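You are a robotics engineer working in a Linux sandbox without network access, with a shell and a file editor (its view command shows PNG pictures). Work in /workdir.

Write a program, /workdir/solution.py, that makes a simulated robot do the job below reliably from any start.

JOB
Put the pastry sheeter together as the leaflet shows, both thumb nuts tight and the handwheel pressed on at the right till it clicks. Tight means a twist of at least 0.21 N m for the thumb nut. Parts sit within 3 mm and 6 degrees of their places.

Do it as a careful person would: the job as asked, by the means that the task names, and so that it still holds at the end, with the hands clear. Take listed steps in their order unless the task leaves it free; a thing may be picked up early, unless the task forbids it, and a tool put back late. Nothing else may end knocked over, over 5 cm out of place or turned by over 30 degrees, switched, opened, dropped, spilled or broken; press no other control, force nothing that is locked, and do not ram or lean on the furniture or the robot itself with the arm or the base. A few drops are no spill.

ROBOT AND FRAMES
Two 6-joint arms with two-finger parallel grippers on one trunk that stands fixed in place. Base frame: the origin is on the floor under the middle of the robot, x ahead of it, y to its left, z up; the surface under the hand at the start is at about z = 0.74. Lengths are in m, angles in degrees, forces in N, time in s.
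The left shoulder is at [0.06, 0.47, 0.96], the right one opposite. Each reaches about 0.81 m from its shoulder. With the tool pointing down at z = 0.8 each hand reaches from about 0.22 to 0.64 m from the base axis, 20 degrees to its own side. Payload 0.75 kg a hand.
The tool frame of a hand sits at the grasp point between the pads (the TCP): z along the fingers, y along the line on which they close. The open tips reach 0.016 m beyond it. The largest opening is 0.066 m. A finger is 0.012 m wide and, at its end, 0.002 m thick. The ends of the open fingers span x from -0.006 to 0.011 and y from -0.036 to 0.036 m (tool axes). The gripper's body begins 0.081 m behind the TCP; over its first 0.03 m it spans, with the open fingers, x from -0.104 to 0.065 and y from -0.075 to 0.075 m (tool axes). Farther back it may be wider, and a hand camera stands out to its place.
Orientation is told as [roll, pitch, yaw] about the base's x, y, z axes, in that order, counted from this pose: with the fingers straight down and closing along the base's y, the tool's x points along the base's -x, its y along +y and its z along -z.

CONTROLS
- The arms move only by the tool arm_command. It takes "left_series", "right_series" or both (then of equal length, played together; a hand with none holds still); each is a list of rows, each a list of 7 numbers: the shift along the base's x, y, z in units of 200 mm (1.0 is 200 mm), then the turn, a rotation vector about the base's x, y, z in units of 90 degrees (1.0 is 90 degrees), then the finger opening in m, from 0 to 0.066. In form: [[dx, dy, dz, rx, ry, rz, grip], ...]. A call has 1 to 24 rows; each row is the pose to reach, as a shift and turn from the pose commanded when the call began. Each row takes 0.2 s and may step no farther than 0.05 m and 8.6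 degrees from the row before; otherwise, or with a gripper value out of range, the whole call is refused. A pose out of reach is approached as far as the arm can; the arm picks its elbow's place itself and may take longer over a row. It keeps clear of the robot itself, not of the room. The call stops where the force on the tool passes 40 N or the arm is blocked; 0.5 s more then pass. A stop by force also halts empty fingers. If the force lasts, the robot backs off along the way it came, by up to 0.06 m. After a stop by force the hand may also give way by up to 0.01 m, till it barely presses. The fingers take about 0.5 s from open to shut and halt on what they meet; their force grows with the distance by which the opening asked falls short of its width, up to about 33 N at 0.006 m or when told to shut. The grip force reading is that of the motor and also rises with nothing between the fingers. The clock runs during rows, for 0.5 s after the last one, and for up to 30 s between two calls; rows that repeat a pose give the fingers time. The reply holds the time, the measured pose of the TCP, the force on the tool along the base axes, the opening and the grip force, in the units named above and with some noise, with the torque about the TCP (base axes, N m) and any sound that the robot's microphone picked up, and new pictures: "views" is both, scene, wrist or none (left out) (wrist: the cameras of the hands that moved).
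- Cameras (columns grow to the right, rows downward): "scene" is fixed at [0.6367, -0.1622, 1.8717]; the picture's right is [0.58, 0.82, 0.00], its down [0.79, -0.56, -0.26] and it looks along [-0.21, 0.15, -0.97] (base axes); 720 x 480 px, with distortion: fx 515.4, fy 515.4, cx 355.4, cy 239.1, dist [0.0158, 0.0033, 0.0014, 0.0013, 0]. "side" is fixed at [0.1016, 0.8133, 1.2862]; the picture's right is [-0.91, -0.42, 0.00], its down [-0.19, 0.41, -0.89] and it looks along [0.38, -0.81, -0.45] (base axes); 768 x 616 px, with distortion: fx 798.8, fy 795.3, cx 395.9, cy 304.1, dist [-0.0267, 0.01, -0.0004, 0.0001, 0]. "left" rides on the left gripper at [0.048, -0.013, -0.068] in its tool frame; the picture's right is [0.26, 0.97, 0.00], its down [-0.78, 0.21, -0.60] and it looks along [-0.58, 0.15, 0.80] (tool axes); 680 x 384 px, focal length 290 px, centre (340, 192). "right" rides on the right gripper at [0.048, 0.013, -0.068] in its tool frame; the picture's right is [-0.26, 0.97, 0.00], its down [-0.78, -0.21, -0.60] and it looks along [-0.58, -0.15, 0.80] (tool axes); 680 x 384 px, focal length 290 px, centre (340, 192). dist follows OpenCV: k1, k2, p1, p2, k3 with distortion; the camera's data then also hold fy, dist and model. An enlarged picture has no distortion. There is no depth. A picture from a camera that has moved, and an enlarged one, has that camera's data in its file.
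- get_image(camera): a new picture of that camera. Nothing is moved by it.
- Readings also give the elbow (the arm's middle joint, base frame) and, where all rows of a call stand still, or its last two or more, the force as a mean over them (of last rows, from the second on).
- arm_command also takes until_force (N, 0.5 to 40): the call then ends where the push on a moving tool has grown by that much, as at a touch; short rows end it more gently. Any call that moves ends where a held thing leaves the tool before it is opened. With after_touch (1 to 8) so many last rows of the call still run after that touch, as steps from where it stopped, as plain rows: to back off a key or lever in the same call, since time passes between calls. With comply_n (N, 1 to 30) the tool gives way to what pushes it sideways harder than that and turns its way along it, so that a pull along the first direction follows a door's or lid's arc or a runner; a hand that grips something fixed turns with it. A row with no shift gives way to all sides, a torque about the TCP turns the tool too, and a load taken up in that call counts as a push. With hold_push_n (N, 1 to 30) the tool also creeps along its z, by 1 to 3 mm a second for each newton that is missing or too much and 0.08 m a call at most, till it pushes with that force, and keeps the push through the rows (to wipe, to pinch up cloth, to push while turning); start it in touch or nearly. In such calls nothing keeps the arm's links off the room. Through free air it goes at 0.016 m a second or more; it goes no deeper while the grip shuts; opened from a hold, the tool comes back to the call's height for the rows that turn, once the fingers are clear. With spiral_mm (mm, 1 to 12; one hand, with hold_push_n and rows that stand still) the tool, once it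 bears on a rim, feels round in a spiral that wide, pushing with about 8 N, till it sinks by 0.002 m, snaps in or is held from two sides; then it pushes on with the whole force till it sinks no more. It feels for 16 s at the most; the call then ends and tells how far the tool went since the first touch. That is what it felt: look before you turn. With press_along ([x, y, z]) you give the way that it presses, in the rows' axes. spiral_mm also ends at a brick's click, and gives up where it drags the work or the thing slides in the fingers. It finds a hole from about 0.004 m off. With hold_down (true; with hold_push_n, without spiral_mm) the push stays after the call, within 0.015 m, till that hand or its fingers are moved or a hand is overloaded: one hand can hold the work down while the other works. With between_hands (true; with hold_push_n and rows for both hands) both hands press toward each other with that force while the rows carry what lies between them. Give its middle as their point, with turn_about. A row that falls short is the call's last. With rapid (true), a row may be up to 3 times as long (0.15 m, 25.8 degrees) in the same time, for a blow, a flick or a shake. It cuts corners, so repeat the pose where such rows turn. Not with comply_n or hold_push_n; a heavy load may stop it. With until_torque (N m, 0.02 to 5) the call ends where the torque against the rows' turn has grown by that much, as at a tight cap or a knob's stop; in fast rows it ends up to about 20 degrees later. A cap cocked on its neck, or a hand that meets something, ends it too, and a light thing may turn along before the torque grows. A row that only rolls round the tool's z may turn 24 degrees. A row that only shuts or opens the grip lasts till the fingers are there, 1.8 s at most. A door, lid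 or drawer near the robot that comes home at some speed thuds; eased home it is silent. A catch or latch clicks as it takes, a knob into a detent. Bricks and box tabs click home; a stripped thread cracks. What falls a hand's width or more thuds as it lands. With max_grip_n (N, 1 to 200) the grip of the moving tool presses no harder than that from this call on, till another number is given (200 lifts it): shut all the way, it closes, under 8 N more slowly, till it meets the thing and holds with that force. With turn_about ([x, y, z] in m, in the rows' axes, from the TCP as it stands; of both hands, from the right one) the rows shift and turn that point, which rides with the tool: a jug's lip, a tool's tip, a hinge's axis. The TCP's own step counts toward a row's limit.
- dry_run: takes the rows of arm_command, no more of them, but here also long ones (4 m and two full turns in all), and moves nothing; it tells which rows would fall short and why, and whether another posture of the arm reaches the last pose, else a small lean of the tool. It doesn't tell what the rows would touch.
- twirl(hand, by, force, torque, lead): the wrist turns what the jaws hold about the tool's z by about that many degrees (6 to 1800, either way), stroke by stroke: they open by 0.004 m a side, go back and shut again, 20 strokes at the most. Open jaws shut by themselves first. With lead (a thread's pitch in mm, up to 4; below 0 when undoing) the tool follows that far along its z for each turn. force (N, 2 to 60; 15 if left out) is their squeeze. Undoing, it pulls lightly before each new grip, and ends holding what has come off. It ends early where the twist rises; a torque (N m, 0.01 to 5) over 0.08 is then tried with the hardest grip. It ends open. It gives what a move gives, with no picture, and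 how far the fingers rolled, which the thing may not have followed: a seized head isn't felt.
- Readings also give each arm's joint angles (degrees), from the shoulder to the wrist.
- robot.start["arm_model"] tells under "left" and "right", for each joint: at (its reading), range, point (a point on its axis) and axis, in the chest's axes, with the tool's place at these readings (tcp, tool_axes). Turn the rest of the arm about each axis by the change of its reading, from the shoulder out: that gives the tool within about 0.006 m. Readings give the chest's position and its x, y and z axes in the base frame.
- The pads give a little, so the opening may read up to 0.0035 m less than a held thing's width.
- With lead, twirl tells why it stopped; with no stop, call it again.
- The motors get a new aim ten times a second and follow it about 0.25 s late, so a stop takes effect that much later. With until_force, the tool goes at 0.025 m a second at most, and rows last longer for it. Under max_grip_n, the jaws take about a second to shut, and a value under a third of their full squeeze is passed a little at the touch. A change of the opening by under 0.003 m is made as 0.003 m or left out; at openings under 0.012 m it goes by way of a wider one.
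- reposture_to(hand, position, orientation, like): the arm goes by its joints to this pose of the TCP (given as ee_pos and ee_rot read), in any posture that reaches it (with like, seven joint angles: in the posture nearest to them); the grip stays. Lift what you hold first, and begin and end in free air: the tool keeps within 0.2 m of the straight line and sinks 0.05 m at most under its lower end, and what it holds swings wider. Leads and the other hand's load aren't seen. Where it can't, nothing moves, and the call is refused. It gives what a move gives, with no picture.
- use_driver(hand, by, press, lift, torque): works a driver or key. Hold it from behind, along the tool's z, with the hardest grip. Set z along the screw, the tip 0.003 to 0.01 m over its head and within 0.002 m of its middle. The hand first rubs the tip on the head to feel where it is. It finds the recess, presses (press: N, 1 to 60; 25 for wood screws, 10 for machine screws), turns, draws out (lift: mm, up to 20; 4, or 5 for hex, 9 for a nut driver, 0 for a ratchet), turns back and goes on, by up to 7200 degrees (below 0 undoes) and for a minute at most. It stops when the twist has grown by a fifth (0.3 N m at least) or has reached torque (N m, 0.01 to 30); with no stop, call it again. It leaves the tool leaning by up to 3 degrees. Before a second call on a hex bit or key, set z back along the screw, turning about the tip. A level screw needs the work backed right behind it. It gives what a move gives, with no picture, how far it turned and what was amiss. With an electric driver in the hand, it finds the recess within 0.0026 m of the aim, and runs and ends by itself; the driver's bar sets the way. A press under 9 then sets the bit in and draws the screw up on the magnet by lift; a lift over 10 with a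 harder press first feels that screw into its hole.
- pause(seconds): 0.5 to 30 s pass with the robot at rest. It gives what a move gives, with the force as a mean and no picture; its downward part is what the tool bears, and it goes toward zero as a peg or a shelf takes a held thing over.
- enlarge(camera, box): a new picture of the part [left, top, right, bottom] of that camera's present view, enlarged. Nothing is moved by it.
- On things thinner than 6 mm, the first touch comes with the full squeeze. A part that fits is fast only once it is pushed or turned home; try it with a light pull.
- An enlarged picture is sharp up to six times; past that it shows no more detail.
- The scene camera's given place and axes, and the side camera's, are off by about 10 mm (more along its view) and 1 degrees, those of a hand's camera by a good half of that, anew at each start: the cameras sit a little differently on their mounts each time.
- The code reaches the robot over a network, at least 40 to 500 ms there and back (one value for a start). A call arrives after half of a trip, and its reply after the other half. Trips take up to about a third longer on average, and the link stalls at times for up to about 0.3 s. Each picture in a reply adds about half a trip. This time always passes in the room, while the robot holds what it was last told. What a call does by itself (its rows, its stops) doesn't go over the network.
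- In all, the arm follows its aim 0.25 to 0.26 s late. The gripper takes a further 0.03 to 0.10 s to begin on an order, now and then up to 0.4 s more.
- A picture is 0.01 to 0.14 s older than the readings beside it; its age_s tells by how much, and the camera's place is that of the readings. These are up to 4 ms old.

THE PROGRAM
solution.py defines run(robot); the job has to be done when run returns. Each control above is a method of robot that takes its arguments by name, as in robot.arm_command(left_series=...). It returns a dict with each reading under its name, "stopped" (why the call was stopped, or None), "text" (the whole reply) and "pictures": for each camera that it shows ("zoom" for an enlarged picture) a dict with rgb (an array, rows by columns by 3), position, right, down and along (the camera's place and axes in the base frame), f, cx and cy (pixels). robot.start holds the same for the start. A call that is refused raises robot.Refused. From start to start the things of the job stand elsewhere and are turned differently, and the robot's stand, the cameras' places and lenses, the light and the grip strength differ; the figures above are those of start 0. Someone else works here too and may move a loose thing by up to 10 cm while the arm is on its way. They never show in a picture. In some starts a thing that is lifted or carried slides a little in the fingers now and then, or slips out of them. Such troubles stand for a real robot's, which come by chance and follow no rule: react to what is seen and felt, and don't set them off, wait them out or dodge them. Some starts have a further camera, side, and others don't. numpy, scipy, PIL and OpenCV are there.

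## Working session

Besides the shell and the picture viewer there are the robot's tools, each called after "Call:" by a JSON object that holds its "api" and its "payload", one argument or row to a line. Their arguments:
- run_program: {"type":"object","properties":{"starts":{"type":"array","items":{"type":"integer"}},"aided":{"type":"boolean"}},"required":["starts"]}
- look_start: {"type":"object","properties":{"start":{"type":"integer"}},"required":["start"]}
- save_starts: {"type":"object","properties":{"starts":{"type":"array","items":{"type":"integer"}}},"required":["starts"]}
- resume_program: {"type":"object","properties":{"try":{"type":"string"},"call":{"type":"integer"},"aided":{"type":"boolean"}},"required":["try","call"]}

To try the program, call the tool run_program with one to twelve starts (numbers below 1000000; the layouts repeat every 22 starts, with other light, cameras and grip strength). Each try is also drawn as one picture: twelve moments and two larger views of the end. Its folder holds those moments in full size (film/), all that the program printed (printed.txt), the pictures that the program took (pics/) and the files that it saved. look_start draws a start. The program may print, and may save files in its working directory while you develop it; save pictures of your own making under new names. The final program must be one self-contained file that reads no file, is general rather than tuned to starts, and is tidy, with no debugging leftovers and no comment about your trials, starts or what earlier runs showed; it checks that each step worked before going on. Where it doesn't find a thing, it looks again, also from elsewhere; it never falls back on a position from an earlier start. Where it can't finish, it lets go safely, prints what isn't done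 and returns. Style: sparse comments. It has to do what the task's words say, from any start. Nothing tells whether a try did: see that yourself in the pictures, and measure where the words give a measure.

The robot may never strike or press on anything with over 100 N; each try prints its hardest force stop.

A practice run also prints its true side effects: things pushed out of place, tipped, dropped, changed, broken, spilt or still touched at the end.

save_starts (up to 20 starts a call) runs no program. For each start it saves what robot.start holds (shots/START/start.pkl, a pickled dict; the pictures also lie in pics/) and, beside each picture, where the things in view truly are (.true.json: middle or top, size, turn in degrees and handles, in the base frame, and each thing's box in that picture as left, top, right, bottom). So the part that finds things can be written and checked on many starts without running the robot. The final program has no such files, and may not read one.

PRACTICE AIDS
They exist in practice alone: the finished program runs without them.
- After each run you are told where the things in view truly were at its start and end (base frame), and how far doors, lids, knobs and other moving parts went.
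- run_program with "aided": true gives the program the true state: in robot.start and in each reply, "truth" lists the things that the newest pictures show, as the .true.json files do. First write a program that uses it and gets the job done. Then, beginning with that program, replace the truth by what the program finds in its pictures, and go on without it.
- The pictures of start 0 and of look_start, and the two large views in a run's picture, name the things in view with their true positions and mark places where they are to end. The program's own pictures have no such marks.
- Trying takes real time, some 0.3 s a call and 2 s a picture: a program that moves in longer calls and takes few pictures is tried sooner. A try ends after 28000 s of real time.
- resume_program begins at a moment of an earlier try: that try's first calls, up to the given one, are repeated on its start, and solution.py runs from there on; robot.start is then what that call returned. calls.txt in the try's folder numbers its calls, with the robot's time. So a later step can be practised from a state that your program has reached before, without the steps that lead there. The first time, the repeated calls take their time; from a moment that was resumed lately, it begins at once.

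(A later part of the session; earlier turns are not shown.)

Call:
{"api": "run_program", "payload": {
  "starts": [135,136,137,138,142,144,146,147,148,149,150,151]
}}

```text
start 135: the program ran to its end; ended at 1648 s after 794 calls; force stops 0; side effects: none; picture: runs/035_start135/film.png
truly, at the start (base frame, m): flour pan middle [0.376, -0.429, 0.763], turned -98.0 degrees; lower bearing middle [0.44, 0.055, 0.768], turned -121.0 degrees; lower bearing middle [0.37, 0.138, 0.768], turned -1.0 degrees; gap block middle [0.307, -0.019, 0.775], turned 143.0 degrees; gap block middle [0.381, 0.383, 0.757], turned -1.0 degrees; top block middle [0.478, 0.366, 0.757], turned -14.0 degrees; top block middle [0.357, 0.037, 0.768], turned -98.0 degrees; steel roller middle [0.545, 0.165, 0.777], turned -8.0 degrees; wooden roller middle [0.626, 0.163, 0.777], turned -8.0 degrees; dough table middle [0.459, -0.41, 0.766], turned -98.0 degrees; dough table middle [0.579, -0.457, 0.766], turned 41.0 degrees; finger guard middle [0.33, -0.09, 0.777], turned -98.0 degrees; bridge plate middle [0.463, 0.185, 0.777], turned -98.0 degrees; thumb nut middle [0.275, -0.42, 0.764], turned -73.0 degrees; thumb nut middle [0.361, -0.544, 0.749], turned -147.0 degrees; handwheel middle [0.326, -0.29, 0.793], turned -8.0 degrees
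truly, at the end (base frame, m): flour pan middle [0.498, -0.113, 0.778], turned 82.0 degrees; lower bearing middle [0.488, -0.197, 0.808], turned -98.0 degrees; lower bearing middle [0.51, -0.028, 0.808], turned -98.0 degrees; gap block middle [0.488, -0.197, 0.842], turned 82.0 degrees; gap block middle [0.51, -0.028, 0.842], turned -98.0 degrees; top block middle [0.51, -0.029, 0.876], turned -98.0 degrees; top block middle [0.487, -0.197, 0.876], turned -98.0 degrees; steel roller middle [0.498, -0.119, 0.815], turned 172.0 degrees; wooden roller middle [0.499, -0.112, 0.856], turned -8.0 degrees; dough table middle [0.56, -0.12, 0.832], turned 83.0 degrees; dough table middle [0.438, -0.103, 0.832], turned 82.0 degrees; finger guard middle [0.462, -0.107, 0.871], turned -98.0 degrees; bridge plate middle [0.499, -0.112, 0.904], turned -98.0 degrees; thumb nut middle [0.489, -0.025, 0.905], turned 134.0 degrees; thumb nut middle [0.508, -0.199, 0.905], turned 95.0 degrees; handwheel middle [0.483, -0.233, 0.815], turned -8.0 degrees
The left thumb nut holds 0.41 N m.
The right thumb nut holds 0.44 N m.
The handwheel has clicked.
The sheeter is put together.

start 136: the program ran to its end; ended at 1852 s after 834 calls; force stops 0; side effects: none; picture: runs/035_start136/film.png
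truly, at the start (base frame, m): flour pan middle [0.425, -0.469, 0.763], turned -82.0 degrees; lower bearing middle [0.275, 0.265, 0.768], turned -55.0 degrees; lower bearing middle [0.367, 0.319, 0.75], turned 44.0 degrees; gap block middle [0.235, 0.207, 0.775], turned 168.0 degrees; gap block middle [0.363, 0.015, 0.775], turned 75.0 degrees; top block middle [0.27, 0.028, 0.768], turned -82.0 degrees; top block middle [0.257, -0.036, 0.768], turned -6.0 degrees; steel roller middle [0.424, 0.149, 0.777], turned 8.0 degrees; wooden roller middle [0.501, 0.169, 0.777], turned 8.0 degrees; dough table middle [0.499, -0.428, 0.766], turned -82.0 degrees; dough table middle [0.588, -0.415, 0.766], turned -82.0 degrees; finger guard middle [0.287, -0.156, 0.777], turned -82.0 degrees; bridge plate middle [0.339, 0.145, 0.777], turned -82.0 degrees; thumb nut middle [0.315, -0.471, 0.764], turned 127.0 degrees; thumb nut middle [0.307, -0.531, 0.764], turned -61.0 degrees; handwheel middle [0.338, -0.349, 0.793], turned 8.0 degrees
truly, at the end (base frame, m): flour pan middle [0.455, -0.132, 0.778], turned 98.0 degrees; lower bearing middle [0.467, -0.215, 0.808], turned 98.0 degrees; lower bearing middle [0.443, -0.047, 0.808], turned 98.0 degrees; gap block middle [0.443, -0.047, 0.842], turned -82.0 degrees; gap block middle [0.468, -0.215, 0.842], turned -82.0 degrees; top block middle [0.443, -0.047, 0.876], turned -82.0 degrees; top block middle [0.468, -0.215, 0.876], turned -82.0 degrees; steel roller middle [0.456, -0.138, 0.815], turned 8.0 degrees; wooden roller middle [0.456, -0.13, 0.856], turned -172.0 degrees; dough table middle [0.394, -0.141, 0.832], turned 98.0 degrees; dough table middle [0.517, -0.122, 0.832], turned -81.0 degrees; finger guard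 middle [0.419, -0.136, 0.871], turned -82.0 degrees; bridge plate middle [0.455, -0.131, 0.904], turned -82.0 degrees; thumb nut middle [0.422, -0.05, 0.905], turned -83.0 degrees; thumb nut middle [0.488, -0.212, 0.905], turned 33.0 degrees; handwheel middle [0.473, -0.252, 0.815], turned 8.0 degrees
The left thumb nut holds 0.43 N m.
The right thumb nut holds 0.43 N m.
The handwheel has clicked.
The sheeter is put together.

start 137: the program ran to its end; ended at 1498 s after 767 calls; force stops 0; side effects: none; picture: runs/035_start137/film.png
truly, at the start (base frame, m): flour pan middle [0.437, -0.337, 0.763], turned -83.0 degrees; lower bearing middle [0.306, 0.211, 0.768], turned 102.0 degrees; lower bearing middle [0.328, 0.431, 0.76], turned 171.0 degrees; gap block middle [0.239, 0.205, 0.775], turned 119.0 degrees; gap block middle [0.226, 0.296, 0.775], turned -142.0 degrees; top block middle [0.305, 0.154, 0.768], turned 62.0 degrees; top block middle [0.287, 0.36, 0.768], turned -77.0 degrees; steel roller middle [0.446, 0.281, 0.777], turned 7.0 degrees; wooden roller middle [0.525, 0.3, 0.777], turned 7.0 degrees; dough table middle [0.512, -0.297, 0.766], turned -83.0 degrees; dough table middle [0.663, -0.318, 0.765], turned -148.0 degrees; finger guard middle [0.305, -0.021, 0.777], turned -83.0 degrees; bridge plate middle [0.362, 0.279, 0.777], turned -83.0 degrees; thumb nut middle [0.354, -0.317, 0.764], turned -83.0 degrees; thumb nut middle [0.356, -0.44, 0.764], turned -87.0 degrees; handwheel middle [0.353, -0.215, 0.793], turned 7.0 degrees
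truly, at the end (base frame, m): flour pan middle [0.474, -0.002, 0.778], turned 98.0 degrees; lower bearing middle [0.485, -0.084, 0.808], turned 98.0 degrees; lower bearing middle [0.462, 0.085, 0.808], turned 98.0 degrees; gap block middle [0.485, -0.084, 0.842], turned -82.0 degrees; gap block middle [0.462, 0.085, 0.842], turned 98.0 degrees; top block middle [0.485, -0.083, 0.876], turned 97.0 degrees; top block middle [0.463, 0.085, 0.876], turned 98.0 degrees; steel roller middle [0.474, -0.006, 0.815], turned 8.0 degrees; wooden roller middle [0.474, 0.0, 0.856], turned 8.0 degrees; dough table middle [0.535, 0.01, 0.832], turned 98.0 degrees; dough table middle [0.412, -0.008, 0.832], turned -82.0 degrees; finger guard middle [0.437, -0.005, 0.871], turned -82.0 degrees; bridge plate middle [0.473, 0.0, 0.904], turned 97.0 degrees; thumb nut middle [0.441, 0.082, 0.905], turned -158.0 degrees; thumb nut middle [0.506, -0.081, 0.905], turned 135.0 degrees; handwheel middle [0.489, -0.12, 0.815], turned 8.0 degrees
The left thumb nut holds 0.41 N m.
The right thumb nut holds 0.41 N m.
The handwheel has clicked.
The sheeter is put together.

start 138: the program ran to its end; ended at 1579 s after 815 calls; force stops 3, the hardest at 40 N; side effects: none; picture: runs/035_start138/film.png
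truly, at the start (base frame, m): flour pan middle [0.401, -0.339, 0.763], turned -86.0 degrees; lower bearing middle [0.229, 0.272, 0.768], turned 1.0 degrees; lower bearing middle [0.232, 0.199, 0.768], turned -80.0 degrees; gap block middle [0.355, 0.132, 0.775], turned 153.0 degrees; gap block middle [0.3, 0.202, 0.775], turned -63.0 degrees; top block middle [0.247, -0.001, 0.768], turned 120.0 degrees; top block middle [0.243, 0.106, 0.768], turned 174.0 degrees; steel roller middle [0.444, 0.277, 0.777], turned 4.0 degrees; wooden roller middle [0.523, 0.292, 0.777], turned 4.0 degrees; dough table middle [0.479, -0.303, 0.766], turned -86.0 degrees; dough table middle [0.597, -0.349, 0.766], turned -75.0 degrees; finger guard middle [0.287, -0.017, 0.777], turned -86.0 degrees; bridge plate middle [0.359, 0.279, 0.777], turned -86.0 degrees; thumb nut middle [0.322, -0.331, 0.765], turned 36.0 degrees; thumb nut middle [0.293, -0.442, 0.764], turned 39.0 degrees; handwheel middle [0.324, -0.213, 0.793], turned 4.0 degrees
truly, at the end (base frame, m): flour pan middle [0.455, 0.0, 0.778], turned -85.0 degrees; lower bearing middle [0.463, -0.088, 0.808], turned -85.0 degrees; lower bearing middle [0.448, 0.082, 0.808], turned 95.0 degrees; gap block middle [0.463, -0.088, 0.842], turned 95.0 degrees; gap block middle [0.449, 0.082, 0.842], turned -85.0 degrees; top block middle [0.463, -0.087, 0.876], turned 94.0 degrees; top block middle [0.449, 0.082, 0.876], turned -85.0 degrees; steel roller middle [0.456, -0.01, 0.815], turned 5.0 degrees; wooden roller middle [0.456, -0.003, 0.856], turned 5.0 degrees; dough table middle [0.518, 0.002, 0.832], turned 95.0 degrees; dough table middle [0.394, -0.009, 0.832], turned 95.0 degrees; finger guard middle [0.421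, -0.006, 0.871], turned -85.0 degrees; bridge plate middle [0.456, -0.004, 0.904], turned 95.0 degrees; thumb nut middle [0.428, 0.08, 0.905], turned 100.0 degrees; thumb nut middle [0.484, -0.086, 0.905], turned -97.0 degrees; handwheel middle [0.466, -0.125, 0.815], turned 5.0 degrees
The left thumb nut holds 0.44 N m.
The right thumb nut holds 0.47 N m.
The handwheel has clicked.
The sheeter is put together.

start 142: the program ran to its end; ended at 1529 s after 821 calls; force stops 0; side effects: none; picture: runs/035_start142/film.png
truly, at the start (base frame, m): flour pan middle [0.424, -0.282, 0.763], turned -84.0 degrees; lower bearing middle [0.375, 0.199, 0.768], turned 153.0 degrees; lower bearing middle [0.234, 0.44, 0.768], turned 50.0 degrees; gap block middle [0.3, 0.489, 0.76], turned 0.0 degrees; gap block middle [0.305, 0.286, 0.775], turned -81.0 degrees; top block middle [0.324, 0.163, 0.768], turned -21.0 degrees; top block middle [0.232, 0.385, 0.768], turned -37.0 degrees; steel roller middle [0.453, 0.335, 0.777], turned 6.0 degrees; wooden roller middle [0.532, 0.352, 0.777], turned 6.0 degrees; dough table middle [0.501, -0.244, 0.766], turned -84.0 degrees; dough table middle [0.637, -0.267, 0.766], turned -26.0 degrees; finger guard middle [0.302, 0.038, 0.777], turned -84.0 degrees; bridge plate middle [0.368, 0.336, 0.777], turned -84.0 degrees; thumb nut middle [0.307, -0.227, 0.764], turned 65.0 degrees; thumb nut middle [0.309, -0.324, 0.764], turned 144.0 degrees; handwheel middle [0.343, -0.158, 0.793], turned 6.0 degrees
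truly, at the end (base frame, m): flour pan middle [0.471, 0.054, 0.778], turned -84.0 degrees; lower bearing middle [0.48, -0.031, 0.808], turned -84.0 degrees; lower bearing middle [0.463, 0.139, 0.808], turned 96.0 degrees; gap block middle [0.463, 0.139, 0.842], turned 96.0 degrees; gap block middle [0.479, -0.031, 0.842], turned 95.0 degrees; top block middle [0.479, -0.03, 0.876], turned 96.0 degrees; top block middle [0.463, 0.139, 0.876], turned 96.0 degrees; steel roller middle [0.473, 0.047, 0.815], turned 6.0 degrees; wooden roller middle [0.472, 0.054, 0.856], turned 5.0 degrees; dough table middle [0.534, 0.06, 0.832], turned 96.0 degrees; dough table middle [0.409, 0.048, 0.832], turned -85.0 degrees; finger guard middle [0.436, 0.05, 0.871], turned -84.0 degrees; bridge plate middle [0.471, 0.053, 0.904], turned 96.0 degrees; thumb nut middle [0.442, 0.137, 0.905], turned -61.0 degrees; thumb nut middle [0.5, -0.028, 0.905], turned -116.0 degrees; handwheel middle [0.484, -0.067, 0.815], turned 6.0 degrees
The left thumb nut holds 0.50 N m.
The right thumb nut holds 0.43 N m.
The handwheel has clicked.
The sheeter is put together.

start 144: the program ran to its end; ended at 1735 s after 762 calls; force stops 0; side effects: none; picture: runs/035_start144/film.png
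truly, at the start (base frame, m): flour pan middle [0.435, -0.481, 0.763], turned -81.0 degrees; lower bearing middle [0.315, 0.26, 0.768], turned 67.0 degrees; lower bearing middle [0.244, 0.23, 0.768], turned -118.0 degrees; gap block middle [0.272, 0.156, 0.775], turned 128.0 degrees; gap block middle [0.265, 0.067, 0.775], turned -81.0 degrees; top block middle [0.25, 0.012, 0.768], turned 168.0 degrees; top block middle [0.25, -0.064, 0.768], turned -128.0 degrees; steel roller middle [0.425, 0.137, 0.777], turned 9.0 degrees; wooden roller middle [0.503, 0.158, 0.777], turned 9.0 degrees; dough table middle [0.51, -0.439, 0.766], turned -81.0 degrees; dough table middle [0.666, -0.464, 0.76], turned -102.0 degrees; finger guard middle [0.294, -0.17, 0.777], turned -81.0 degrees; bridge plate middle [0.341, 0.132, 0.777], turned -81.0 degrees; thumb nut middle [0.362, -0.486, 0.764], turned -93.0 degrees; thumb nut middle [0.354, -0.565, 0.764], turned -51.0 degrees; handwheel middle [0.347, -0.362, 0.793], turned 9.0 degrees
truly, at the end (base frame, m): flour pan middle [0.461, -0.144, 0.778], turned -81.0 degrees; lower bearing middle [0.448, -0.058, 0.808], turned -81.0 degrees; gap block middle [0.448, -0.058, 0.842], turned 99.0 degrees; gap block middle [0.475, -0.227, 0.842], turned -81.0 degrees; top block middle [0.475, -0.226, 0.876], turned -81.0 degrees; steel roller middle [0.463, -0.149, 0.815], turned 9.0 degrees; wooden roller middle [0.461, -0.142, 0.856], turned 9.0 degrees; dough table middle [0.522, -0.133, 0.832], turned 99.0 degrees; dough table middle [0.399, -0.153, 0.832], turned -81.0 degrees; finger guard middle [0.426, -0.148, 0.871], turned -81.0 degrees; bridge plate middle [0.462, -0.142, 0.904], turned -81.0 degrees; thumb nut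 middle [0.427, -0.062, 0.905], turned 132.0 degrees; thumb nut middle [0.495, -0.223, 0.905], turned -160.0 degrees; handwheel middle [0.481, -0.263, 0.815], turned 9.0 degrees
The left thumb nut holds 0.47 N m.
The right thumb nut holds 0.43 N m.
The handwheel has clicked.
The sheeter is put together.

start 146: the program ran to its end; ended at 2049 s after 993 calls; force stops 0; side effects: none; picture: runs/035_start146/film.png
truly, at the start (base frame, m): flour pan middle [0.316, -0.557, 0.763], turned 72.0 degrees; lower bearing middle [0.396, 0.2, 0.768], turned 135.0 degrees; lower bearing middle [0.467, -0.04, 0.768], turned 142.0 degrees; gap block middle [0.424, -0.022, 0.775], turned 75.0 degrees; gap block middle [0.586, 0.197, 0.775], turned 86.0 degrees; top block middle [0.365, 0.078, 0.768], turned 88.0 degrees; top block middle [0.469, 0.268, 0.757], turned 173.0 degrees; steel roller middle [0.567, 0.061, 0.777], turned -14.0 degrees; wooden roller middle [0.647, 0.051, 0.777], turned -14.0 degrees; dough table middle [0.462, -0.432, 0.766], turned -111.0 degrees; dough table middle [0.512, -0.603, 0.766], turned 80.0 degrees; finger guard middle [0.327, -0.17, 0.777], turned -104.0 degrees; bridge plate middle [0.487, 0.089, 0.777], turned -104.0 degrees; thumb nut middle [0.256, -0.52, 0.764], turned 16.0 degrees; thumb nut middle [0.186, -0.63, 0.749], turned -134.0 degrees; handwheel middle [0.302, -0.369, 0.793], turned -13.0 degrees
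truly, at the end (base frame, m): flour pan middle [0.492, -0.21, 0.778], turned 76.0 degrees; lower bearing middle [0.512, -0.127, 0.808], turned 76.0 degrees; lower bearing middle [0.471, -0.293, 0.808], turned 76.0 degrees; gap block middle [0.471, -0.293, 0.842], turned -104.0 degrees; gap block middle [0.512, -0.127, 0.842], turned -104.0 degrees; top block middle [0.512, -0.127, 0.876], turned 76.0 degrees; top block middle [0.472, -0.293, 0.876], turned 76.0 degrees; steel roller middle [0.49, -0.217, 0.815], turned 167.0 degrees; wooden roller middle [0.491, -0.21, 0.856], turned -14.0 degrees; dough table middle [0.552, -0.224, 0.832], turned -104.0 degrees; dough table middle [0.432, -0.195, 0.832], turned -104.0 degrees; finger guard middle [0.457, -0.202, 0.871], turned 76.0 degrees; bridge plate middle [0.491, -0.21, 0.904], turned -104.0 degrees; thumb nut middle [0.491, -0.123, 0.905], turned 135.0 degrees; thumb nut middle [0.492, -0.298, 0.905], turned 18.0 degrees; handwheel middle [0.463, -0.329, 0.815], turned -13.0 degrees
The left thumb nut holds 0.49 N m.
The right thumb nut holds 0.45 N m.
The handwheel has clicked.
The sheeter is put together.

start 147: the program ran to its end; ended at 1943 s after 799 calls; force stops 0; side effects: none; picture: runs/035_start147/film.png
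truly, at the start (base frame, m): flour pan middle [0.426, -0.442, 0.763], turned -89.0 degrees; lower bearing middle [0.256, 0.325, 0.768], turned 119.0 degrees; lower bearing middle [0.35, 0.075, 0.768], turned 6.0 degrees; gap block middle [0.315, 0.161, 0.775], turned -146.0 degrees; gap block middle [0.612, 0.278, 0.76], turned 11.0 degrees; top block middle [0.251, 0.244, 0.768], turned 163.0 degrees; top block middle [0.473, 0.389, 0.75], turned -132.0 degrees; steel roller middle [0.471, 0.213, 0.777], turned 3.0 degrees; wooden roller middle [0.551, 0.226, 0.777], turned 3.0 degrees; dough table middle [0.495, -0.31, 0.766], turned -1.0 degrees; dough table middle [0.58, -0.466, 0.766], turned 101.0 degrees; finger guard middle [0.307, -0.078, 0.777], turned -87.0 degrees; bridge plate middle [0.386, 0.217, 0.777], turned -87.0 degrees; thumb nut middle [0.329, -0.349, 0.764], turned -142.0 degrees; thumb nut middle [0.316, -0.494, 0.764], turned -66.0 degrees; handwheel middle [0.339, -0.275, 0.793], turned 3.0 degrees
truly, at the end (base frame, m): flour pan middle [0.476, -0.069, 0.778], turned 93.0 degrees; lower bearing middle [0.472, 0.017, 0.808], turned -87.0 degrees; lower bearing middle [0.481, -0.154, 0.808], turned -87.0 degrees; gap block middle [0.481, -0.153, 0.842], turned 93.0 degrees; gap block middle [0.472, 0.017, 0.842], turned 93.0 degrees; top block middle [0.473, 0.017, 0.876], turned -87.0 degrees; top block middle [0.481, -0.154, 0.876], turned -87.0 degrees; steel roller middle [0.477, -0.076, 0.815], turned 3.0 degrees; wooden roller middle [0.476, -0.069, 0.856], turned 3.0 degrees; dough table middle [0.539, -0.065, 0.832], turned 93.0 degrees; dough table middle [0.415, -0.071, 0.832], turned -87.0 degrees; finger guard middle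 [0.441, -0.071, 0.871], turned -87.0 degrees; bridge plate middle [0.477, -0.069, 0.904], turned -87.0 degrees; thumb nut middle [0.451, 0.015, 0.905], turned 115.0 degrees; thumb nut middle [0.502, -0.152, 0.905], turned 61.0 degrees; handwheel middle [0.483, -0.191, 0.815], turned 3.0 degrees
The left thumb nut holds 0.44 N m.
The right thumb nut holds 0.47 N m.
The handwheel has clicked.
The sheeter is put together.

start 148: the program ran to its end; ended at 1449 s after 809 calls; force stops 0; side effects: none; picture: runs/035_start148/film.png
truly, at the start (base frame, m): flour pan middle [0.398, -0.284, 0.763], turned -81.0 degrees; lower bearing middle [0.262, 0.452, 0.768], turned -40.0 degrees; lower bearing middle [0.208, 0.454, 0.768], turned -160.0 degrees; gap block middle [0.304, 0.19, 0.775], turned 152.0 degrees; gap block middle [0.218, 0.08, 0.775], turned -86.0 degrees; top block middle [0.243, 0.338, 0.768], turned 146.0 degrees; top block middle [0.368, 0.182, 0.768], turned -12.0 degrees; steel roller middle [0.394, 0.334, 0.777], turned 9.0 degrees; wooden roller middle [0.471, 0.355, 0.777], turned 9.0 degrees; dough table middle [0.473, -0.242, 0.766], turned -81.0 degrees; dough table middle [0.573, -0.265, 0.766], turned -70.0 degrees; finger guard middle [0.259, 0.029, 0.777], turned -81.0 degrees; bridge plate middle [0.309, 0.33, 0.777], turned -81.0 degrees; thumb nut middle [0.319, -0.233, 0.764], turned 20.0 degrees; thumb nut middle [0.322, -0.322, 0.764], turned -78.0 degrees; handwheel middle [0.311, -0.164, 0.793], turned 9.0 degrees
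truly, at the end (base frame, m): flour pan middle [0.426, 0.057, 0.778], turned -81.0 degrees; lower bearing middle [0.414, 0.139, 0.808], turned -81.0 degrees; lower bearing middle [0.44, -0.03, 0.808], turned 99.0 degrees; gap block middle [0.414, 0.139, 0.842], turned 99.0 degrees; gap block middle [0.44, -0.029, 0.842], turned 98.0 degrees; top block middle [0.415, 0.139, 0.876], turned 99.0 degrees; top block middle [0.44, -0.029, 0.876], turned 98.0 degrees; steel roller middle [0.428, 0.048, 0.815], turned 8.0 degrees; wooden roller middle [0.427, 0.054, 0.856], turned 9.0 degrees; dough table middle [0.488, 0.064, 0.832], turned 99.0 degrees; dough table middle [0.366, 0.046, 0.832], turned -81.0 degrees; finger guard middle [0.391, 0.049, 0.871], turned 98.0 degrees; bridge plate middle [0.427, 0.054, 0.904], turned 99.0 degrees; thumb nut middle [0.393, 0.136, 0.905], turned -51.0 degrees; thumb nut middle [0.461, -0.026, 0.905], turned -5.0 degrees; handwheel middle [0.444, -0.066, 0.815], turned 8.0 degrees
The left thumb nut holds 0.40 N m.
The right thumb nut holds 0.50 N m.
The handwheel has clicked.
The sheeter is put together.

start 149: the program ran to its end; ended at 1754 s after 765 calls; force stops 0; side effects: none; picture: runs/035_start149/film.png
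truly, at the start (base frame, m): flour pan middle [0.347, -0.325, 0.763], turned 96.0 degrees; lower bearing middle [0.357, 0.459, 0.75], turned 40.0 degrees; lower bearing middle [0.464, 0.129, 0.768], turned 103.0 degrees; gap block middle [0.356, 0.249, 0.775], turned -141.0 degrees; gap block middle [0.287, 0.031, 0.775], turned 25.0 degrees; top block middle [0.312, 0.175, 0.768], turned -41.0 degrees; top block middle [0.336, -0.104, 0.768], turned -74.0 degrees; steel roller middle [0.538, 0.245, 0.777], turned -9.0 degrees; wooden roller middle [0.619, 0.241, 0.777], turned -9.0 degrees; dough table middle [0.436, -0.327, 0.766], turned -99.0 degrees; dough table middle [0.525, -0.342, 0.766], turned -99.0 degrees; finger guard middle [0.316, -0.004, 0.777], turned -99.0 degrees; bridge plate middle [0.456, 0.267, 0.777], turned -99.0 degrees; thumb nut middle [0.249, -0.311, 0.764], turned 84.0 degrees; thumb nut middle [0.286, -0.45, 0.755], turned -26.0 degrees; handwheel middle [0.306, -0.203, 0.793], turned -9.0 degrees
truly, at the end (base frame, m): flour pan middle [0.484, -0.032, 0.778], turned -99.0 degrees; lower bearing middle [0.47, -0.115, 0.808], turned -99.0 degrees; lower bearing middle [0.498, 0.053, 0.808], turned 81.0 degrees; gap block middle [0.498, 0.053, 0.842], turned 81.0 degrees; gap block middle [0.471, -0.115, 0.842], turned 81.0 degrees; top block middle [0.498, 0.053, 0.876], turned -99.0 degrees; top block middle [0.47, -0.115, 0.876], turned 80.0 degrees; steel roller middle [0.483, -0.038, 0.815], turned 171.0 degrees; wooden roller middle [0.485, -0.031, 0.856], turned -9.0 degrees; dough table middle [0.423, -0.021, 0.832], turned 81.0 degrees; dough table middle [0.546, -0.041, 0.832], turned 81.0 degrees; finger guard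 middle [0.448, -0.026, 0.871], turned -99.0 degrees; bridge plate middle [0.485, -0.032, 0.904], turned -99.0 degrees; thumb nut middle [0.477, 0.056, 0.905], turned -146.0 degrees; thumb nut middle [0.491, -0.118, 0.905], turned -155.0 degrees; handwheel middle [0.464, -0.152, 0.815], turned -9.0 degrees
The left thumb nut holds 0.47 N m.
The right thumb nut holds 0.37 N m.
The handwheel has clicked.
The sheeter is put together.

start 150: the program ran to its end; ended at 1465 s after 810 calls; force stops 0; side effects: none; picture: runs/035_start150/film.png
truly, at the start (base frame, m): flour pan middle [0.409, -0.337, 0.763], turned -100.0 degrees; lower bearing middle [0.404, 0.229, 0.768], turned 145.0 degrees; lower bearing middle [0.389, 0.166, 0.768], turned -109.0 degrees; gap block middle [0.355, 0.079, 0.775], turned 127.0 degrees; gap block middle [0.415, 0.477, 0.75], turned -77.0 degrees; top block middle [0.411, -0.14, 0.768], turned -43.0 degrees; top block middle [0.485, 0.134, 0.768], turned 127.0 degrees; steel roller middle [0.607, 0.248, 0.777], turned -10.0 degrees; wooden roller middle [0.687, 0.242, 0.777], turned -10.0 degrees; dough table middle [0.493, -0.322, 0.766], turned -100.0 degrees; dough table middle [0.58, -0.399, 0.766], turned 84.0 degrees; finger guard middle [0.38, 0.003, 0.777], turned -100.0 degrees; bridge plate middle [0.525, 0.271, 0.777], turned -100.0 degrees; thumb nut middle [0.33, -0.321, 0.764], turned 59.0 degrees; thumb nut middle [0.428, -0.457, 0.752], turned 138.0 degrees; handwheel middle [0.366, -0.196, 0.793], turned -10.0 degrees
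truly, at the end (base frame, m): flour pan middle [0.547, -0.03, 0.778], turned -100.0 degrees; lower bearing middle [0.563, 0.057, 0.808], turned 80.0 degrees; lower bearing middle [0.531, -0.111, 0.808], turned 79.0 degrees; gap block middle [0.532, -0.111, 0.842], turned 80.0 degrees; gap block middle [0.563, 0.057, 0.842], turned -100.0 degrees; top block middle [0.531, -0.111, 0.876], turned -100.0 degrees; top block middle [0.562, 0.056, 0.876], turned 79.0 degrees; steel roller middle [0.545, -0.034, 0.815], turned -10.0 degrees; wooden roller middle [0.547, -0.028, 0.856], turned -10.0 degrees; dough table middle [0.608, -0.039, 0.832], turned 80.0 degrees; dough table middle [0.486, -0.015, 0.832], turned 80.0 degrees; finger guard middle [0.512, -0.02, 0.871], turned -100.0 degrees; bridge plate middle [0.547, -0.028, 0.904], turned 79.0 degrees; thumb nut middle [0.541, 0.06, 0.905], turned -26.0 degrees; thumb nut middle [0.552, -0.115, 0.905], turned -109.0 degrees; handwheel middle [0.525, -0.148, 0.815], turned -10.0 degrees
The left thumb nut holds 0.43 N m.
The right thumb nut holds 0.49 N m.
The handwheel has clicked.
The sheeter is put together.

start 151: the program ran to its end; ended at 1916 s after 921 calls; force stops 0; side effects: none; picture: runs/035_start151/film.png
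truly, at the start (base frame, m): flour pan middle [0.445, -0.429, 0.763], turned -71.0 degrees; lower bearing middle [0.355, 0.208, 0.768], turned 170.0 degrees; lower bearing middle [0.426, 0.331, 0.768], turned -25.0 degrees; gap block middle [0.5, 0.067, 0.775], turned 124.0 degrees; gap block middle [0.367, 0.056, 0.775], turned -126.0 degrees; top block middle [0.405, 0.106, 0.768], turned -160.0 degrees; top block middle [0.432, 0.04, 0.768], turned -121.0 degrees; steel roller middle [0.565, 0.201, 0.777], turned -2.0 degrees; wooden roller middle [0.646, 0.207, 0.777], turned -2.0 degrees; dough table middle [0.539, -0.38, 0.766], turned -92.0 degrees; dough table middle [0.629, -0.382, 0.766], turned -92.0 degrees; finger guard middle [0.378, -0.075, 0.777], turned -92.0 degrees; bridge plate middle [0.481, 0.212, 0.777], turned -92.0 degrees; thumb nut middle [0.346, -0.336, 0.764], turned -49.0 degrees; thumb nut middle [0.361, -0.479, 0.764], turned 153.0 degrees; handwheel middle [0.394, -0.274, 0.793], turned -2.0 degrees
truly, at the end (base frame, m): flour pan middle [0.548, -0.082, 0.778], turned -92.0 degrees; lower bearing middle [0.546, -0.165, 0.808], turned -92.0 degrees; lower bearing middle [0.551, 0.005, 0.808], turned -92.0 degrees; gap block middle [0.546, -0.165, 0.842], turned 88.0 degrees; gap block middle [0.551, 0.005, 0.842], turned -92.0 degrees; top block middle [0.551, 0.005, 0.876], turned -92.0 degrees; top block middle [0.545, -0.165, 0.876], turned 88.0 degrees; steel roller middle [0.548, -0.087, 0.815], turned 178.0 degrees; wooden roller middle [0.548, -0.08, 0.856], turned -2.0 degrees; dough table middle [0.61, -0.082, 0.832], turned 88.0 degrees; dough table middle [0.486, -0.078, 0.832], turned -92.0 degrees; finger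 guard middle [0.512, -0.079, 0.871], turned -92.0 degrees; bridge plate middle [0.548, -0.08, 0.904], turned -92.0 degrees; thumb nut middle [0.529, 0.006, 0.905], turned -138.0 degrees; thumb nut middle [0.566, -0.166, 0.905], turned 10.0 degrees; handwheel middle [0.544, -0.202, 0.815], turned -2.0 degrees
The left thumb nut holds 0.41 N m.
The right thumb nut holds 0.47 N m.
The handwheel has clicked.
The sheeter is put together.
```

```bash
cd /workdir; grep TROUBLE runs/035_*/log.txt | cut -c1-200; echo; for d in runs/035_*; do echo "$d: $(cat $d/printed.txt | tr '\n' '|' | cut -c1-200)"; done; echo; grep '   !' runs/035_*/log.txt | grep -v snap | cut -c1-200
```

```text
runs/035_start136/log.txt:[1178 c323 k115] TROUBLE the gap block is no longer where it was
runs/035_start138/log.txt:[2362 c625 k212] TROUBLE the left arm was stopped: stopped in row 24 (left hand): the force on the tool passed its limit at 40 N (the readings are from after the stop); the c
runs/035_start138/log.txt:[2440 c636 k214] TROUBLE the left arm was stopped: stopped in row 24 (left hand): the force on the tool passed its limit at 40 N (the readings are from after the stop); the c
runs/035_start138/log.txt:[2545 c647 k216] TROUBLE the left arm was stopped: stopped in row 24 (left hand): the force on the tool passed its limit at 40 N (the readings are from after the stop); the c
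runs/035_start142/log.txt:[ 388 c112 k53] TROUBLE the flour pan does not sit right
runs/035_start142/log.txt:[1173 c370 k146] TROUBLE the top block is no longer where it was
runs/035_start146/log.txt:[1598 c486 k183] TROUBLE the top block is no longer where it was
runs/035_start146/log.txt:[2167 c699 k260] TROUBLE the thumb nut is no longer where it was
runs/035_start147/log.txt:[3634 c722 k229] TROUBLE the right thumb nut holds only 0.07 N m
runs/035_start150/log.txt:[ 416 c125 k53] TROUBLE the left arm was stopped: stopped in row 5 (left hand): the held thing left the tool; the commanded pose is now the measured one
runs/035_start150/log.txt:[1467 c491 k180] TROUBLE the finger guard does not sit right
runs/035_start151/log.txt:[1231 c379 k128] TROUBLE the gap block has shifted in the fingers

runs/035_start135: The left thumb nut holds 0.41 N m.|The right thumb nut holds 0.44 N m.|The handwheel has clicked.|The sheeter is put together.|
runs/035_start136: The left thumb nut holds 0.43 N m.|The right thumb nut holds 0.43 N m.|The handwheel has clicked.|The sheeter is put together.|
runs/035_start137: The left thumb nut holds 0.41 N m.|The right thumb nut holds 0.41 N m.|The handwheel has clicked.|The sheeter is put together.|
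runs/035_start138: The left thumb nut holds 0.44 N m.|The right thumb nut holds 0.47 N m.|The handwheel has clicked.|The sheeter is put together.|
runs/035_start142: The left thumb nut holds 0.50 N m.|The right thumb nut holds 0.43 N m.|The handwheel has clicked.|The sheeter is put together.|
runs/035_start144: The left thumb nut holds 0.47 N m.|The right thumb nut holds 0.43 N m.|The handwheel has clicked.|The sheeter is put together.|
runs/035_start146: The left thumb nut holds 0.49 N m.|The right thumb nut holds 0.45 N m.|The handwheel has clicked.|The sheeter is put together.|
runs/035_start147: The left thumb nut holds 0.44 N m.|The right thumb nut holds 0.47 N m.|The handwheel has clicked.|The sheeter is put together.|
runs/035_start148: The left thumb nut holds 0.40 N m.|The right thumb nut holds 0.50 N m.|The handwheel has clicked.|The sheeter is put together.|
runs/035_start149: The left thumb nut holds 0.47 N m.|The right thumb nut holds 0.37 N m.|The handwheel has clicked.|The sheeter is put together.|
runs/035_start150: The left thumb nut holds 0.43 N m.|The right thumb nut holds 0.49 N m.|The handwheel has clicked.|The sheeter is put together.|
runs/035_start151: The left thumb nut holds 0.41 N m.|The right thumb nut holds 0.47 N m.|The handwheel has clicked.|The sheeter is put together.|

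runs/035_start138/log.txt:[2362 c625 k212]    ! arm_command stopped in row 24 (left hand): the force on the tool passed its limit at 40 N (the readings are from after the stop); the commanded pose is 
runs/035_start138/log.txt:[2440 c636 k214]    ! arm_command stopped in row 24 (left hand): the force on the tool passed its limit at 40 N (the readings are from after the stop); the commanded pose is 
runs/035_start138/log.txt:[2545 c647 k216]    ! arm_command stopped in row 24 (left hand): the force on the tool passed its limit at 40 N (the readings are from after the stop); the commanded pose is 
runs/035_start150/log.txt:[ 416 c125 k53]    ! arm_command stopped in row 5 (left hand): the held thing left the tool; the commanded pose is now the measured one []
```

```bash
cd /workdir && cat dev/lv.sh; dev/lv.sh 035_start138 605 680 'XXXX' 220
```

```text
#!/bin/bash
# lv.sh run from to : log lines between two calls
awk -v a=$2 -v b=$3 '{ if (match($0,/ c[0-9]+ k/)) { c=substr($0,RSTART+2,RLENGTH-4)+0; if (c>=a && c<=b) print } }' /workdir/runs/$1/log.txt | sed 's/ sd \[.*//; s/^\[ *[0-9]* /[/; s/  */ /g' | grep -v "${4:-checkpoint}" | cut -c1-${5:-140}
[c625 k212] ! arm_command stopped in row 24 (left hand): the force on the tool passed its limit at 40 N (the readings are from after the stop); the commanded pose is now the measured one []
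[c625 k212] TROUBLE the left arm was stopped: stopped in row 24 (left hand): the force on the tool passed its limit at 40 N (the readings are from after the stop); the commanded pose is now the measured one
[c625 k212] checkpoint 625
[c625 k212] == left thumb nut
[c628 k212] sheeter 0.36 -> 0.71 n 809 [-0.06 1.07 -0. 0. -0. 0.43]
[c628 k213] stroke left 8.0 n 11 tilt 0 cam up False
[c629 k213] adrift [-0.06 -0.52 -1.69 0.64 1.3 0.81]
[c631 k213] sight left wrong 0.6 score 0.16 n 2 [-0.27 0.16 -0. 0.05 0.07 -0.07]
[c636 k214] ! arm_command stopped in row 24 (left hand): the force on the tool passed its limit at 40 N (the readings are from after the stop); the commanded pose is now the measured one []
[c636 k214] TROUBLE the left arm was stopped: stopped in row 24 (left hand): the force on the tool passed its limit at 40 N (the readings are from after the stop); the commanded pose is now the measured one
[c636 k214] checkpoint 636
[c636 k214] == left thumb nut
[c639 k214] sheeter 0.69 -> 0.69 n 803 [-0.07 0.1 -0. 0. -0. 0.05]
[c639 k215] stroke left 8.0 n 11 tilt 0 cam up False
[c640 k215] adrift [ 0.11 -1.48 -1.39 0.08 0.71 -0.32]
[c642 k215] sight left wrong 0.5 score 0.00 n 2 [0. 0. 0. 0. 0. 0.]
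[c647 k216] ! arm_command stopped in row 24 (left hand): the force on the tool passed its limit at 40 N (the readings are from after the stop); the commanded pose is now the measured one []
[c647 k216] TROUBLE the left arm was stopped: stopped in row 24 (left hand): the force on the tool passed its limit at 40 N (the readings are from after the stop); the commanded pose is now the measured one
[c647 k216] checkpoint 647
[c647 k216] == left thumb nut
[c650 k216] sheeter 0.68 -> 0.70 n 804 [-0.09 0.16 -0. 0. -0. 0.07]
[c650 k217] stroke left 8.0 n 11 tilt 0 cam up False
[c653 k217] sight left wrong 0.5 score 0.08 n 2 [-0.17 0.1 -0. 0.03 0.04 -0.04]
[c662 k218] strokes 6 h -1.6 op 27.6 [0.53 0.3 0.34 0.27 0.29 0.33]
[c679 k218] twists [ 0.07 0.01 -0.03 0.26 0.14 0.23 0.39 0.52 0.27 0.38 0.22 0.17]
```

```bash
cd /workdir && cat src/90_job.py
```

```text
# ---------------------------------------------------------------- the job

PITCH = 1.25 * MM
TIGHT = 0.24
PATIENCE = 8


class Fitting:
    """A held part on its way into its seat; heights are distances still to go."""

    def __init__(self, arm, hold):
        self.arm, self.hold, self.seat, self.bias = arm, hold, hold.seat, np.zeros(3)

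    def tool(self, height, lean=0.0):
        return pose(self.bias + self.seat.lean * lean - self.seat.way * height) @ self.hold.T @ inv(self.arm.load.T)

    def height(self):
        ends = self.seat.kind.ends
        return ((apply(self.hold.T, ends) - apply(self.arm.tool @ self.arm.load.T, ends)) @ self.seat.way).max()

    def aim_off(self):
        """Shifts the aim against the way that the part has strayed from the seat's axis."""
        stray = offset(self.arm.tool @ self.arm.load.T, self.hold.T)[:3]
        self.bias = np.clip(-0.5 * stray, -1.2 * MM, 1.2 * MM) * (np.abs(self.seat.way + self.seat.lean / MM) < 0.5)

    def error(self): #DBG
        return offset(self.arm.tool @ self.arm.load.T, self.hold.T) / UNITS #DBG

    def poise(self, height, lean):
        """Stops short of a gate, with the arm's heading right; the other joints move on the way in."""
        for _ in range(3):
            path = self.arm.trace([self.tool(height, lean)])
            self.arm.follow(path, 0.011)
            log('  above', self.error()) #DBG
            if abs(self.arm.q[0] - path[-1][0]) < 0.07 * DEG:
                break


class Job(Handling):

    def align(self, arm, seat, thorough=False):
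        """Measures the sheeter and the held part in one shot, or the sheeter from aside if it is hidden."""
        shot = arm.shoot(np.vstack([arm.load_box(), arm.load_box() + seat.way * 0.03]))
        if arm.sight(shot, [FRAME], self.bodies()) < 150 and thorough and self.peek(arm, shot):
            shot = arm.shoot(arm.load_box())
        self.feel_steady(arm, shot)

    def peek(self, arm, shot):
        """Steps aside to where the load hides least of the sheeter, sights that and comes back."""
        here, terrain, vantages = arm.tool, self.terrain(), []
        for step in itertools.product((-0.06, 0, 0.06), (-0.08, 0, 0.08), [0.025]):
            T = moved(here, np.array(step))
            if arm.postures(T[None])[1][0] < 4 and terrain.clearance(arm.outline(moved(T, -0.02 * Z), arm.opening)) == 4:
                aside = Shot(T @ arm.model.mount, shot.views[:1], shot.riders)
                vantages.append((len(aside.visible(shot.views[0], FRAME, self.bodies())[0]), T))
        if vantages:
            arm.line(moved(here, 0.012 * Z), max(vantages, key=lambda v: v[0])[1], pace=0.02)
            arm.sight(arm.shoot(FRAME.shape.vertices), [FRAME], self.bodies())
            arm.line(moved(here, 0.012 * Z), pace=0.02)
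        return bool(vantages)

    def enter(self, fitting, gate):
        """Tries the part against the guides, lightly, until it slips in between them."""
        arm, seat = fitting.arm, fitting.seat
        inside = max(gate - 7 * MM, fitting.hold.release - 3 * MM)
        fresh = fitting.height() < gate + 0.05
        for attempt in range(6):
            fitting.poise(gate + 6 * MM + 5 * norm(seat.lean), -2)
            if not fresh:
                self.align(arm, seat)
                if norm(np.cross(offset(fitting.tool(0, -2), arm.tool)[:3], seat.way)) > 1.2 * MM:
                    fitting.poise(gate + 6 * MM + 5 * norm(seat.lean), -2)
            ramp = []
            if seat.lean.any():
                arm.line(fitting.tool(gate + 3.5 * MM, -2), pace=0.004, free=False)
                ramp = [fitting.tool(gate + 1.5 * MM, 1.2)]
            arm.line(*ramp, fitting.tool(inside, 0.8), pace=0.004, free=False)
            log('  peck ', fitting.error()) #DBG
            if seat.kind.long:
                self.feel(arm, arm.shoot(arm.load_box()), True)
            if fitting.height() < gate - 2.5 * MM:
                fitting.bias = np.zeros(3)
                return
            fitting.aim_off()
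            if norm(offset(fitting.tool(0), fitting.hold.tool)[3:]) > 8 * DEG:
                raise Trouble(f'the {seat.label} has turned in the fingers')
            arm.line(moved(arm.tool, -0.008 * seat.way), fitting.tool(gate + 0.012 + 5 * norm(seat.lean), -2))
            fresh = attempt % 3 != 1
        raise Trouble(f'the {seat.label} does not enter')

    def slide_in(self, fitting):
        arm, seat = fitting.arm, fitting.seat
        for gate in seat.gates:
            self.enter(fitting, gate)
        if seat.label in STOP_AT: raise Halt() #DBG
        depth, aim = max(fitting.hold.release, seat.short), min(fitting.hold.release, fitting.height())
        fitting.bias = seat.snug * np.sign((fitting.hold.T[:3, 2] * X).round(2))
        for push in (0, 5, 12, 20):
            arm.line(fitting.tool(aim - push * MM), pace=0.004 if seat.short else 0.008, free=False)
            log('  down ', push, fitting.error()) #DBG
            if fitting.height() < depth + 2 * MM:
                return
        if fitting.height() > min(depth + 6 * MM, seat.gates[-1] - 3 * MM):
            raise Trouble(f'the {seat.label} sticks on the way in')

    def insert(self, arm, hold):
        seat, fitting = hold.seat, Fitting(arm, hold)
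        clear = seat.gates[0] + 0.014
        arm.hover(fitting.tool(clear), self.terrain())
        self.align(arm, seat, True)
        arm.heard.clear()
        seat.failures.append((arm, hold.tool))
        try:
            self.slide_in(fitting)
        except Trouble:
            arm.line(moved(arm.tool, -seat.way * max(clear - fitting.height(), 0.005)), free=False)
            raise
        part = self.let_go(arm, hold.opening)
        part.seat = seat
        self.inspect(arm, part, not seat.short or arm.clicked and not seat.screwed)

    def measure(self, shots, part, home):
        """Fits a part that was left at its seat. Returns the score, whether it sits right, and whether that is sure."""
        seat, others, best = part.seat, self.bodies(part), None
        gap = np.clip(seat.distance(part.T), 0, 0 if home else seat.gates[-1])
        expected = moved(seat.nearest(part.T), -seat.way * gap)
        for scale in (1, 3):
            part.T = expected
            prior = stiffness((1 + 2 * np.abs(seat.way)) * MM * scale, (2 + 10 * seat.axle) * DEG * scale)
            located = search(part, shots, [part], others, prior, 0.7 * MM * scale ** 0.5, 600 * scale, 2, 4)
            if best is None or located.score > best.score + 0.05:
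                best = located
            if best.score > 0.65:
                break
        part.T = best.T
        tell_ends(shots, part, others)
        seated = seat.nearest(part.T)
        gap = np.clip(seat.distance(part.T), 0, 0 if home else seat.gates[-1] - 5.5 * MM)
        middle = part.shape.centre * (not seat.short)
        shift = norm(apply(part.T, middle) - apply(seated, middle) + seat.way * gap)
        slant, spread = norm(offset(part.T, seated)[3:]), np.sqrt(np.trace(np.linalg.inv(best.information)[:3, :3]))
        log(f' inspect {seat.label} {best.score:.2f} n {best.count}', offset(part.T, seated) / UNITS, 'sd', np.sqrt(np.diag(np.linalg.inv(best.information))) / UNITS) #DBG
        keep('inspect', shots[-1], [part], others) #DBG
        shifted = shift > (2.4 if home or seat.screwed else 4) * MM
        tilted = slant > (3.5 if not seat.short else 5.5 if home else 10 if seat.screwed else 15) * DEG
        return best.score, best.score > 0.45 and not shifted and not tilted, shift + 2 * spread < 3 * MM

    def inspect(self, arm, part, home):
        """Makes sure that a part is at home in its seat, or else that it is well on its way."""
        seat, shots = part.seat, []

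        def rating(camera):
            sights = [unit(part.centre - T[:3, 3]) for T in [camera] + [s.T for s in shots]]
            aside = Shot(camera, shots[0].views[:1], shots[0].riders)
            seen = len(aside.visible(aside.views[0], part, self.bodies(), 2)[0])
            return np.log(seen + 1) + 2 * norm(np.cross(sights[0], seat.way)) + norm(np.cross(sights[0], sights[1:]), axis=1).min()

        while arm:
            shots.append(arm.shoot(apply(seat.nearest(part.T), part.shape.vertices)))
            arm.sight(shots[-1], [FRAME], self.bodies())
            score, right, sure = self.measure(shots, part, home)
            if right and (sure or len(shots) > 1) or len(shots) > 2:
                break
            arm = self.look_at(part.centre, rating=rating)
        if not right:
            part.seat = None
            if score < 0.45:
                self.forget(part)
            raise Trouble(f'the {seat.label} does not sit right')
        seat.done = home

    def twist(self, arm, tools, axis):
        """The twist that a nut holds out in a slow stroke, less the friction of the arm's joints."""
        arm.set_grip(0.04)
        arm.line(*tools[::-1], pace=0.02)
        readings = []
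        for k in range(1, 13):
            arm.line(moved(tools[0], np.r_[0, 0, 0, -4 * k * DEG * Z], axis), free=False)
            readings.append(arm.wrench(axis)[1][2])
            if k == 3:
                arm.set_grip(0)
        arm.set_grip(0.04)
        log('  twists', np.array(readings)) #DBG
        return np.mean(sorted(readings)[-2:]) - np.mean(readings[:3])

    def screw(self, nut):
        """Turns a nut down its stud until the pads slip on it."""
        seat = nut.seat
        arm, tools = widest_stroke(self, nut, seat)
        axis, height = seat.T[:3, 3], np.clip(seat.distance(nut.T), 0, seat.short + 1 * MM)
        gain, twists = PITCH * (len(tools) - 1) / 48, []
        self.take_turn(arm)
        arm.go(backed_off(moved(tools[-1], height * Z)), self.terrain(), 0.04)
        arm.sight(arm.shoot(), [FRAME], self.bodies())
        arm.reach(moved(tools[-1], height * Z), 2 * MM)
        while height > -1.5 * MM and not (len(twists) > 5 and min(twists[-2:]) > np.median(twists) + 0.1):
            height -= gain
            poses, path = pose(max(height, 0) * Z) @ tools, [arm.q]
            for T in poses[::-1]:
                path.insert(0, arm.readings(T, path[0]))
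            arm.stroke(path[:-1], 0.04)
            if not arm.spans(28.5 * MM):
                break
            nut.T = moved(seat.T, max(height, 0) * Z)
            twists.append(arm.wrench(axis)[1][2])
        log(f'  strokes {len(twists)} h {height/MM:.1f} op {arm.opening/MM:.1f}', np.array(twists)) #DBG
        twist = self.twist(arm, poses, axis)
        arm.line(backed_off(arm.tool))
        self.follow_sheeter()
        self.inspect(arm, nut, twist > TIGHT)
        if not seat.done:
            raise Trouble(f'the {seat.label} holds only {twist:.2f} N m')
        print(f'The {seat.label} holds {twist:.2f} N m.')

    def press_home(self, wheel):
        """Presses on the middle of the wheel, harder step by step, until it clicks."""
        (arm, T), way = pressing_pose(self, wheel), wheel.seat.way
        self.take_turn(arm)
        arm.go(moved(T, -0.045 * way), self.terrain(), 0)
        arm.sight(arm.shoot(), [FRAME], self.bodies())
        arm.reach(moved(T, -6 * MM * way), 2 * MM)
        arm.heard.clear()
        try:
            arm.line(moved(T, (wheel.seat.distance(wheel.T) - wheel.seat.short) * way), pace=0.004, free=False)
            for force in range(3, 37, 3):
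                arm.press(moved(T, way * max(offset(arm.tool, T)[:3] @ way, 0)), force * way)
                if arm.clicked or norm(np.cross(offset(arm.tool, T)[:3], way)) > 7 * MM:
                    break
        finally:
            arm.line(arm.tool, moved(T, -0.045 * way), free=False, grip=0)
        self.follow_sheeter()
        self.inspect(arm, wheel, arm.clicked)
        if not wheel.seat.done:
            raise Trouble('the handwheel has not clicked')
        print('The handwheel has clicked.')

    def advance(self, seat):
        """Takes the next step towards filling a seat."""
        self.follow_sheeter()
        for part in self.parts:
            if part.seat is seat and seat.short:
                return self.screw(part) if seat.screwed else self.press_home(part)
            if part.seat is seat:
                return self.inspect(self.look_at(part.centre), part, True)
        arm = next((a for a in self.arms if a.load), None)
        if not arm:
            return self.fetch(seat)
        move = plan(self, arm.load, seat, arm) if arm.load.kind is seat.kind else None
        return self.insert(arm, move.end) if move and move.end.seat else self.set_down(arm, move)

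    def fill(self, seat):
        troubles, upset = [], False
        for _ in range(40):
            log('==', seat.label) #DBG
            try:
                if upset:
                    upset = False
                    self.recover()
                upset = True
                self.advance(seat)
                upset = False
            except Trouble as trouble:
                log('TROUBLE', trouble) #DBG
                troubles.append(trouble)
            checkpoint(self) #DBG
            if seat.done:
                return
            if len(troubles) > PATIENCE:
                raise troubles[-1]
        raise Trouble(f'the {seat.label} gets no nearer to its place')


def run(robot):
    job = Job(robot)
    try:
        job.set_up()
        job.find(*job.kinds.values())
        checkpoint(job) #DBG
        for seat in job.seats:
            job.fill(seat)
    except (Trouble, robot.Refused) as trouble:
        print(f'Giving up: {trouble}.')
    job.stand_back()
    undone = [seat.label for seat in job.seats if not seat.done]
    print(f'Not done: {", ".join(undone)}.' if undone else 'The sheeter is put together.')
```

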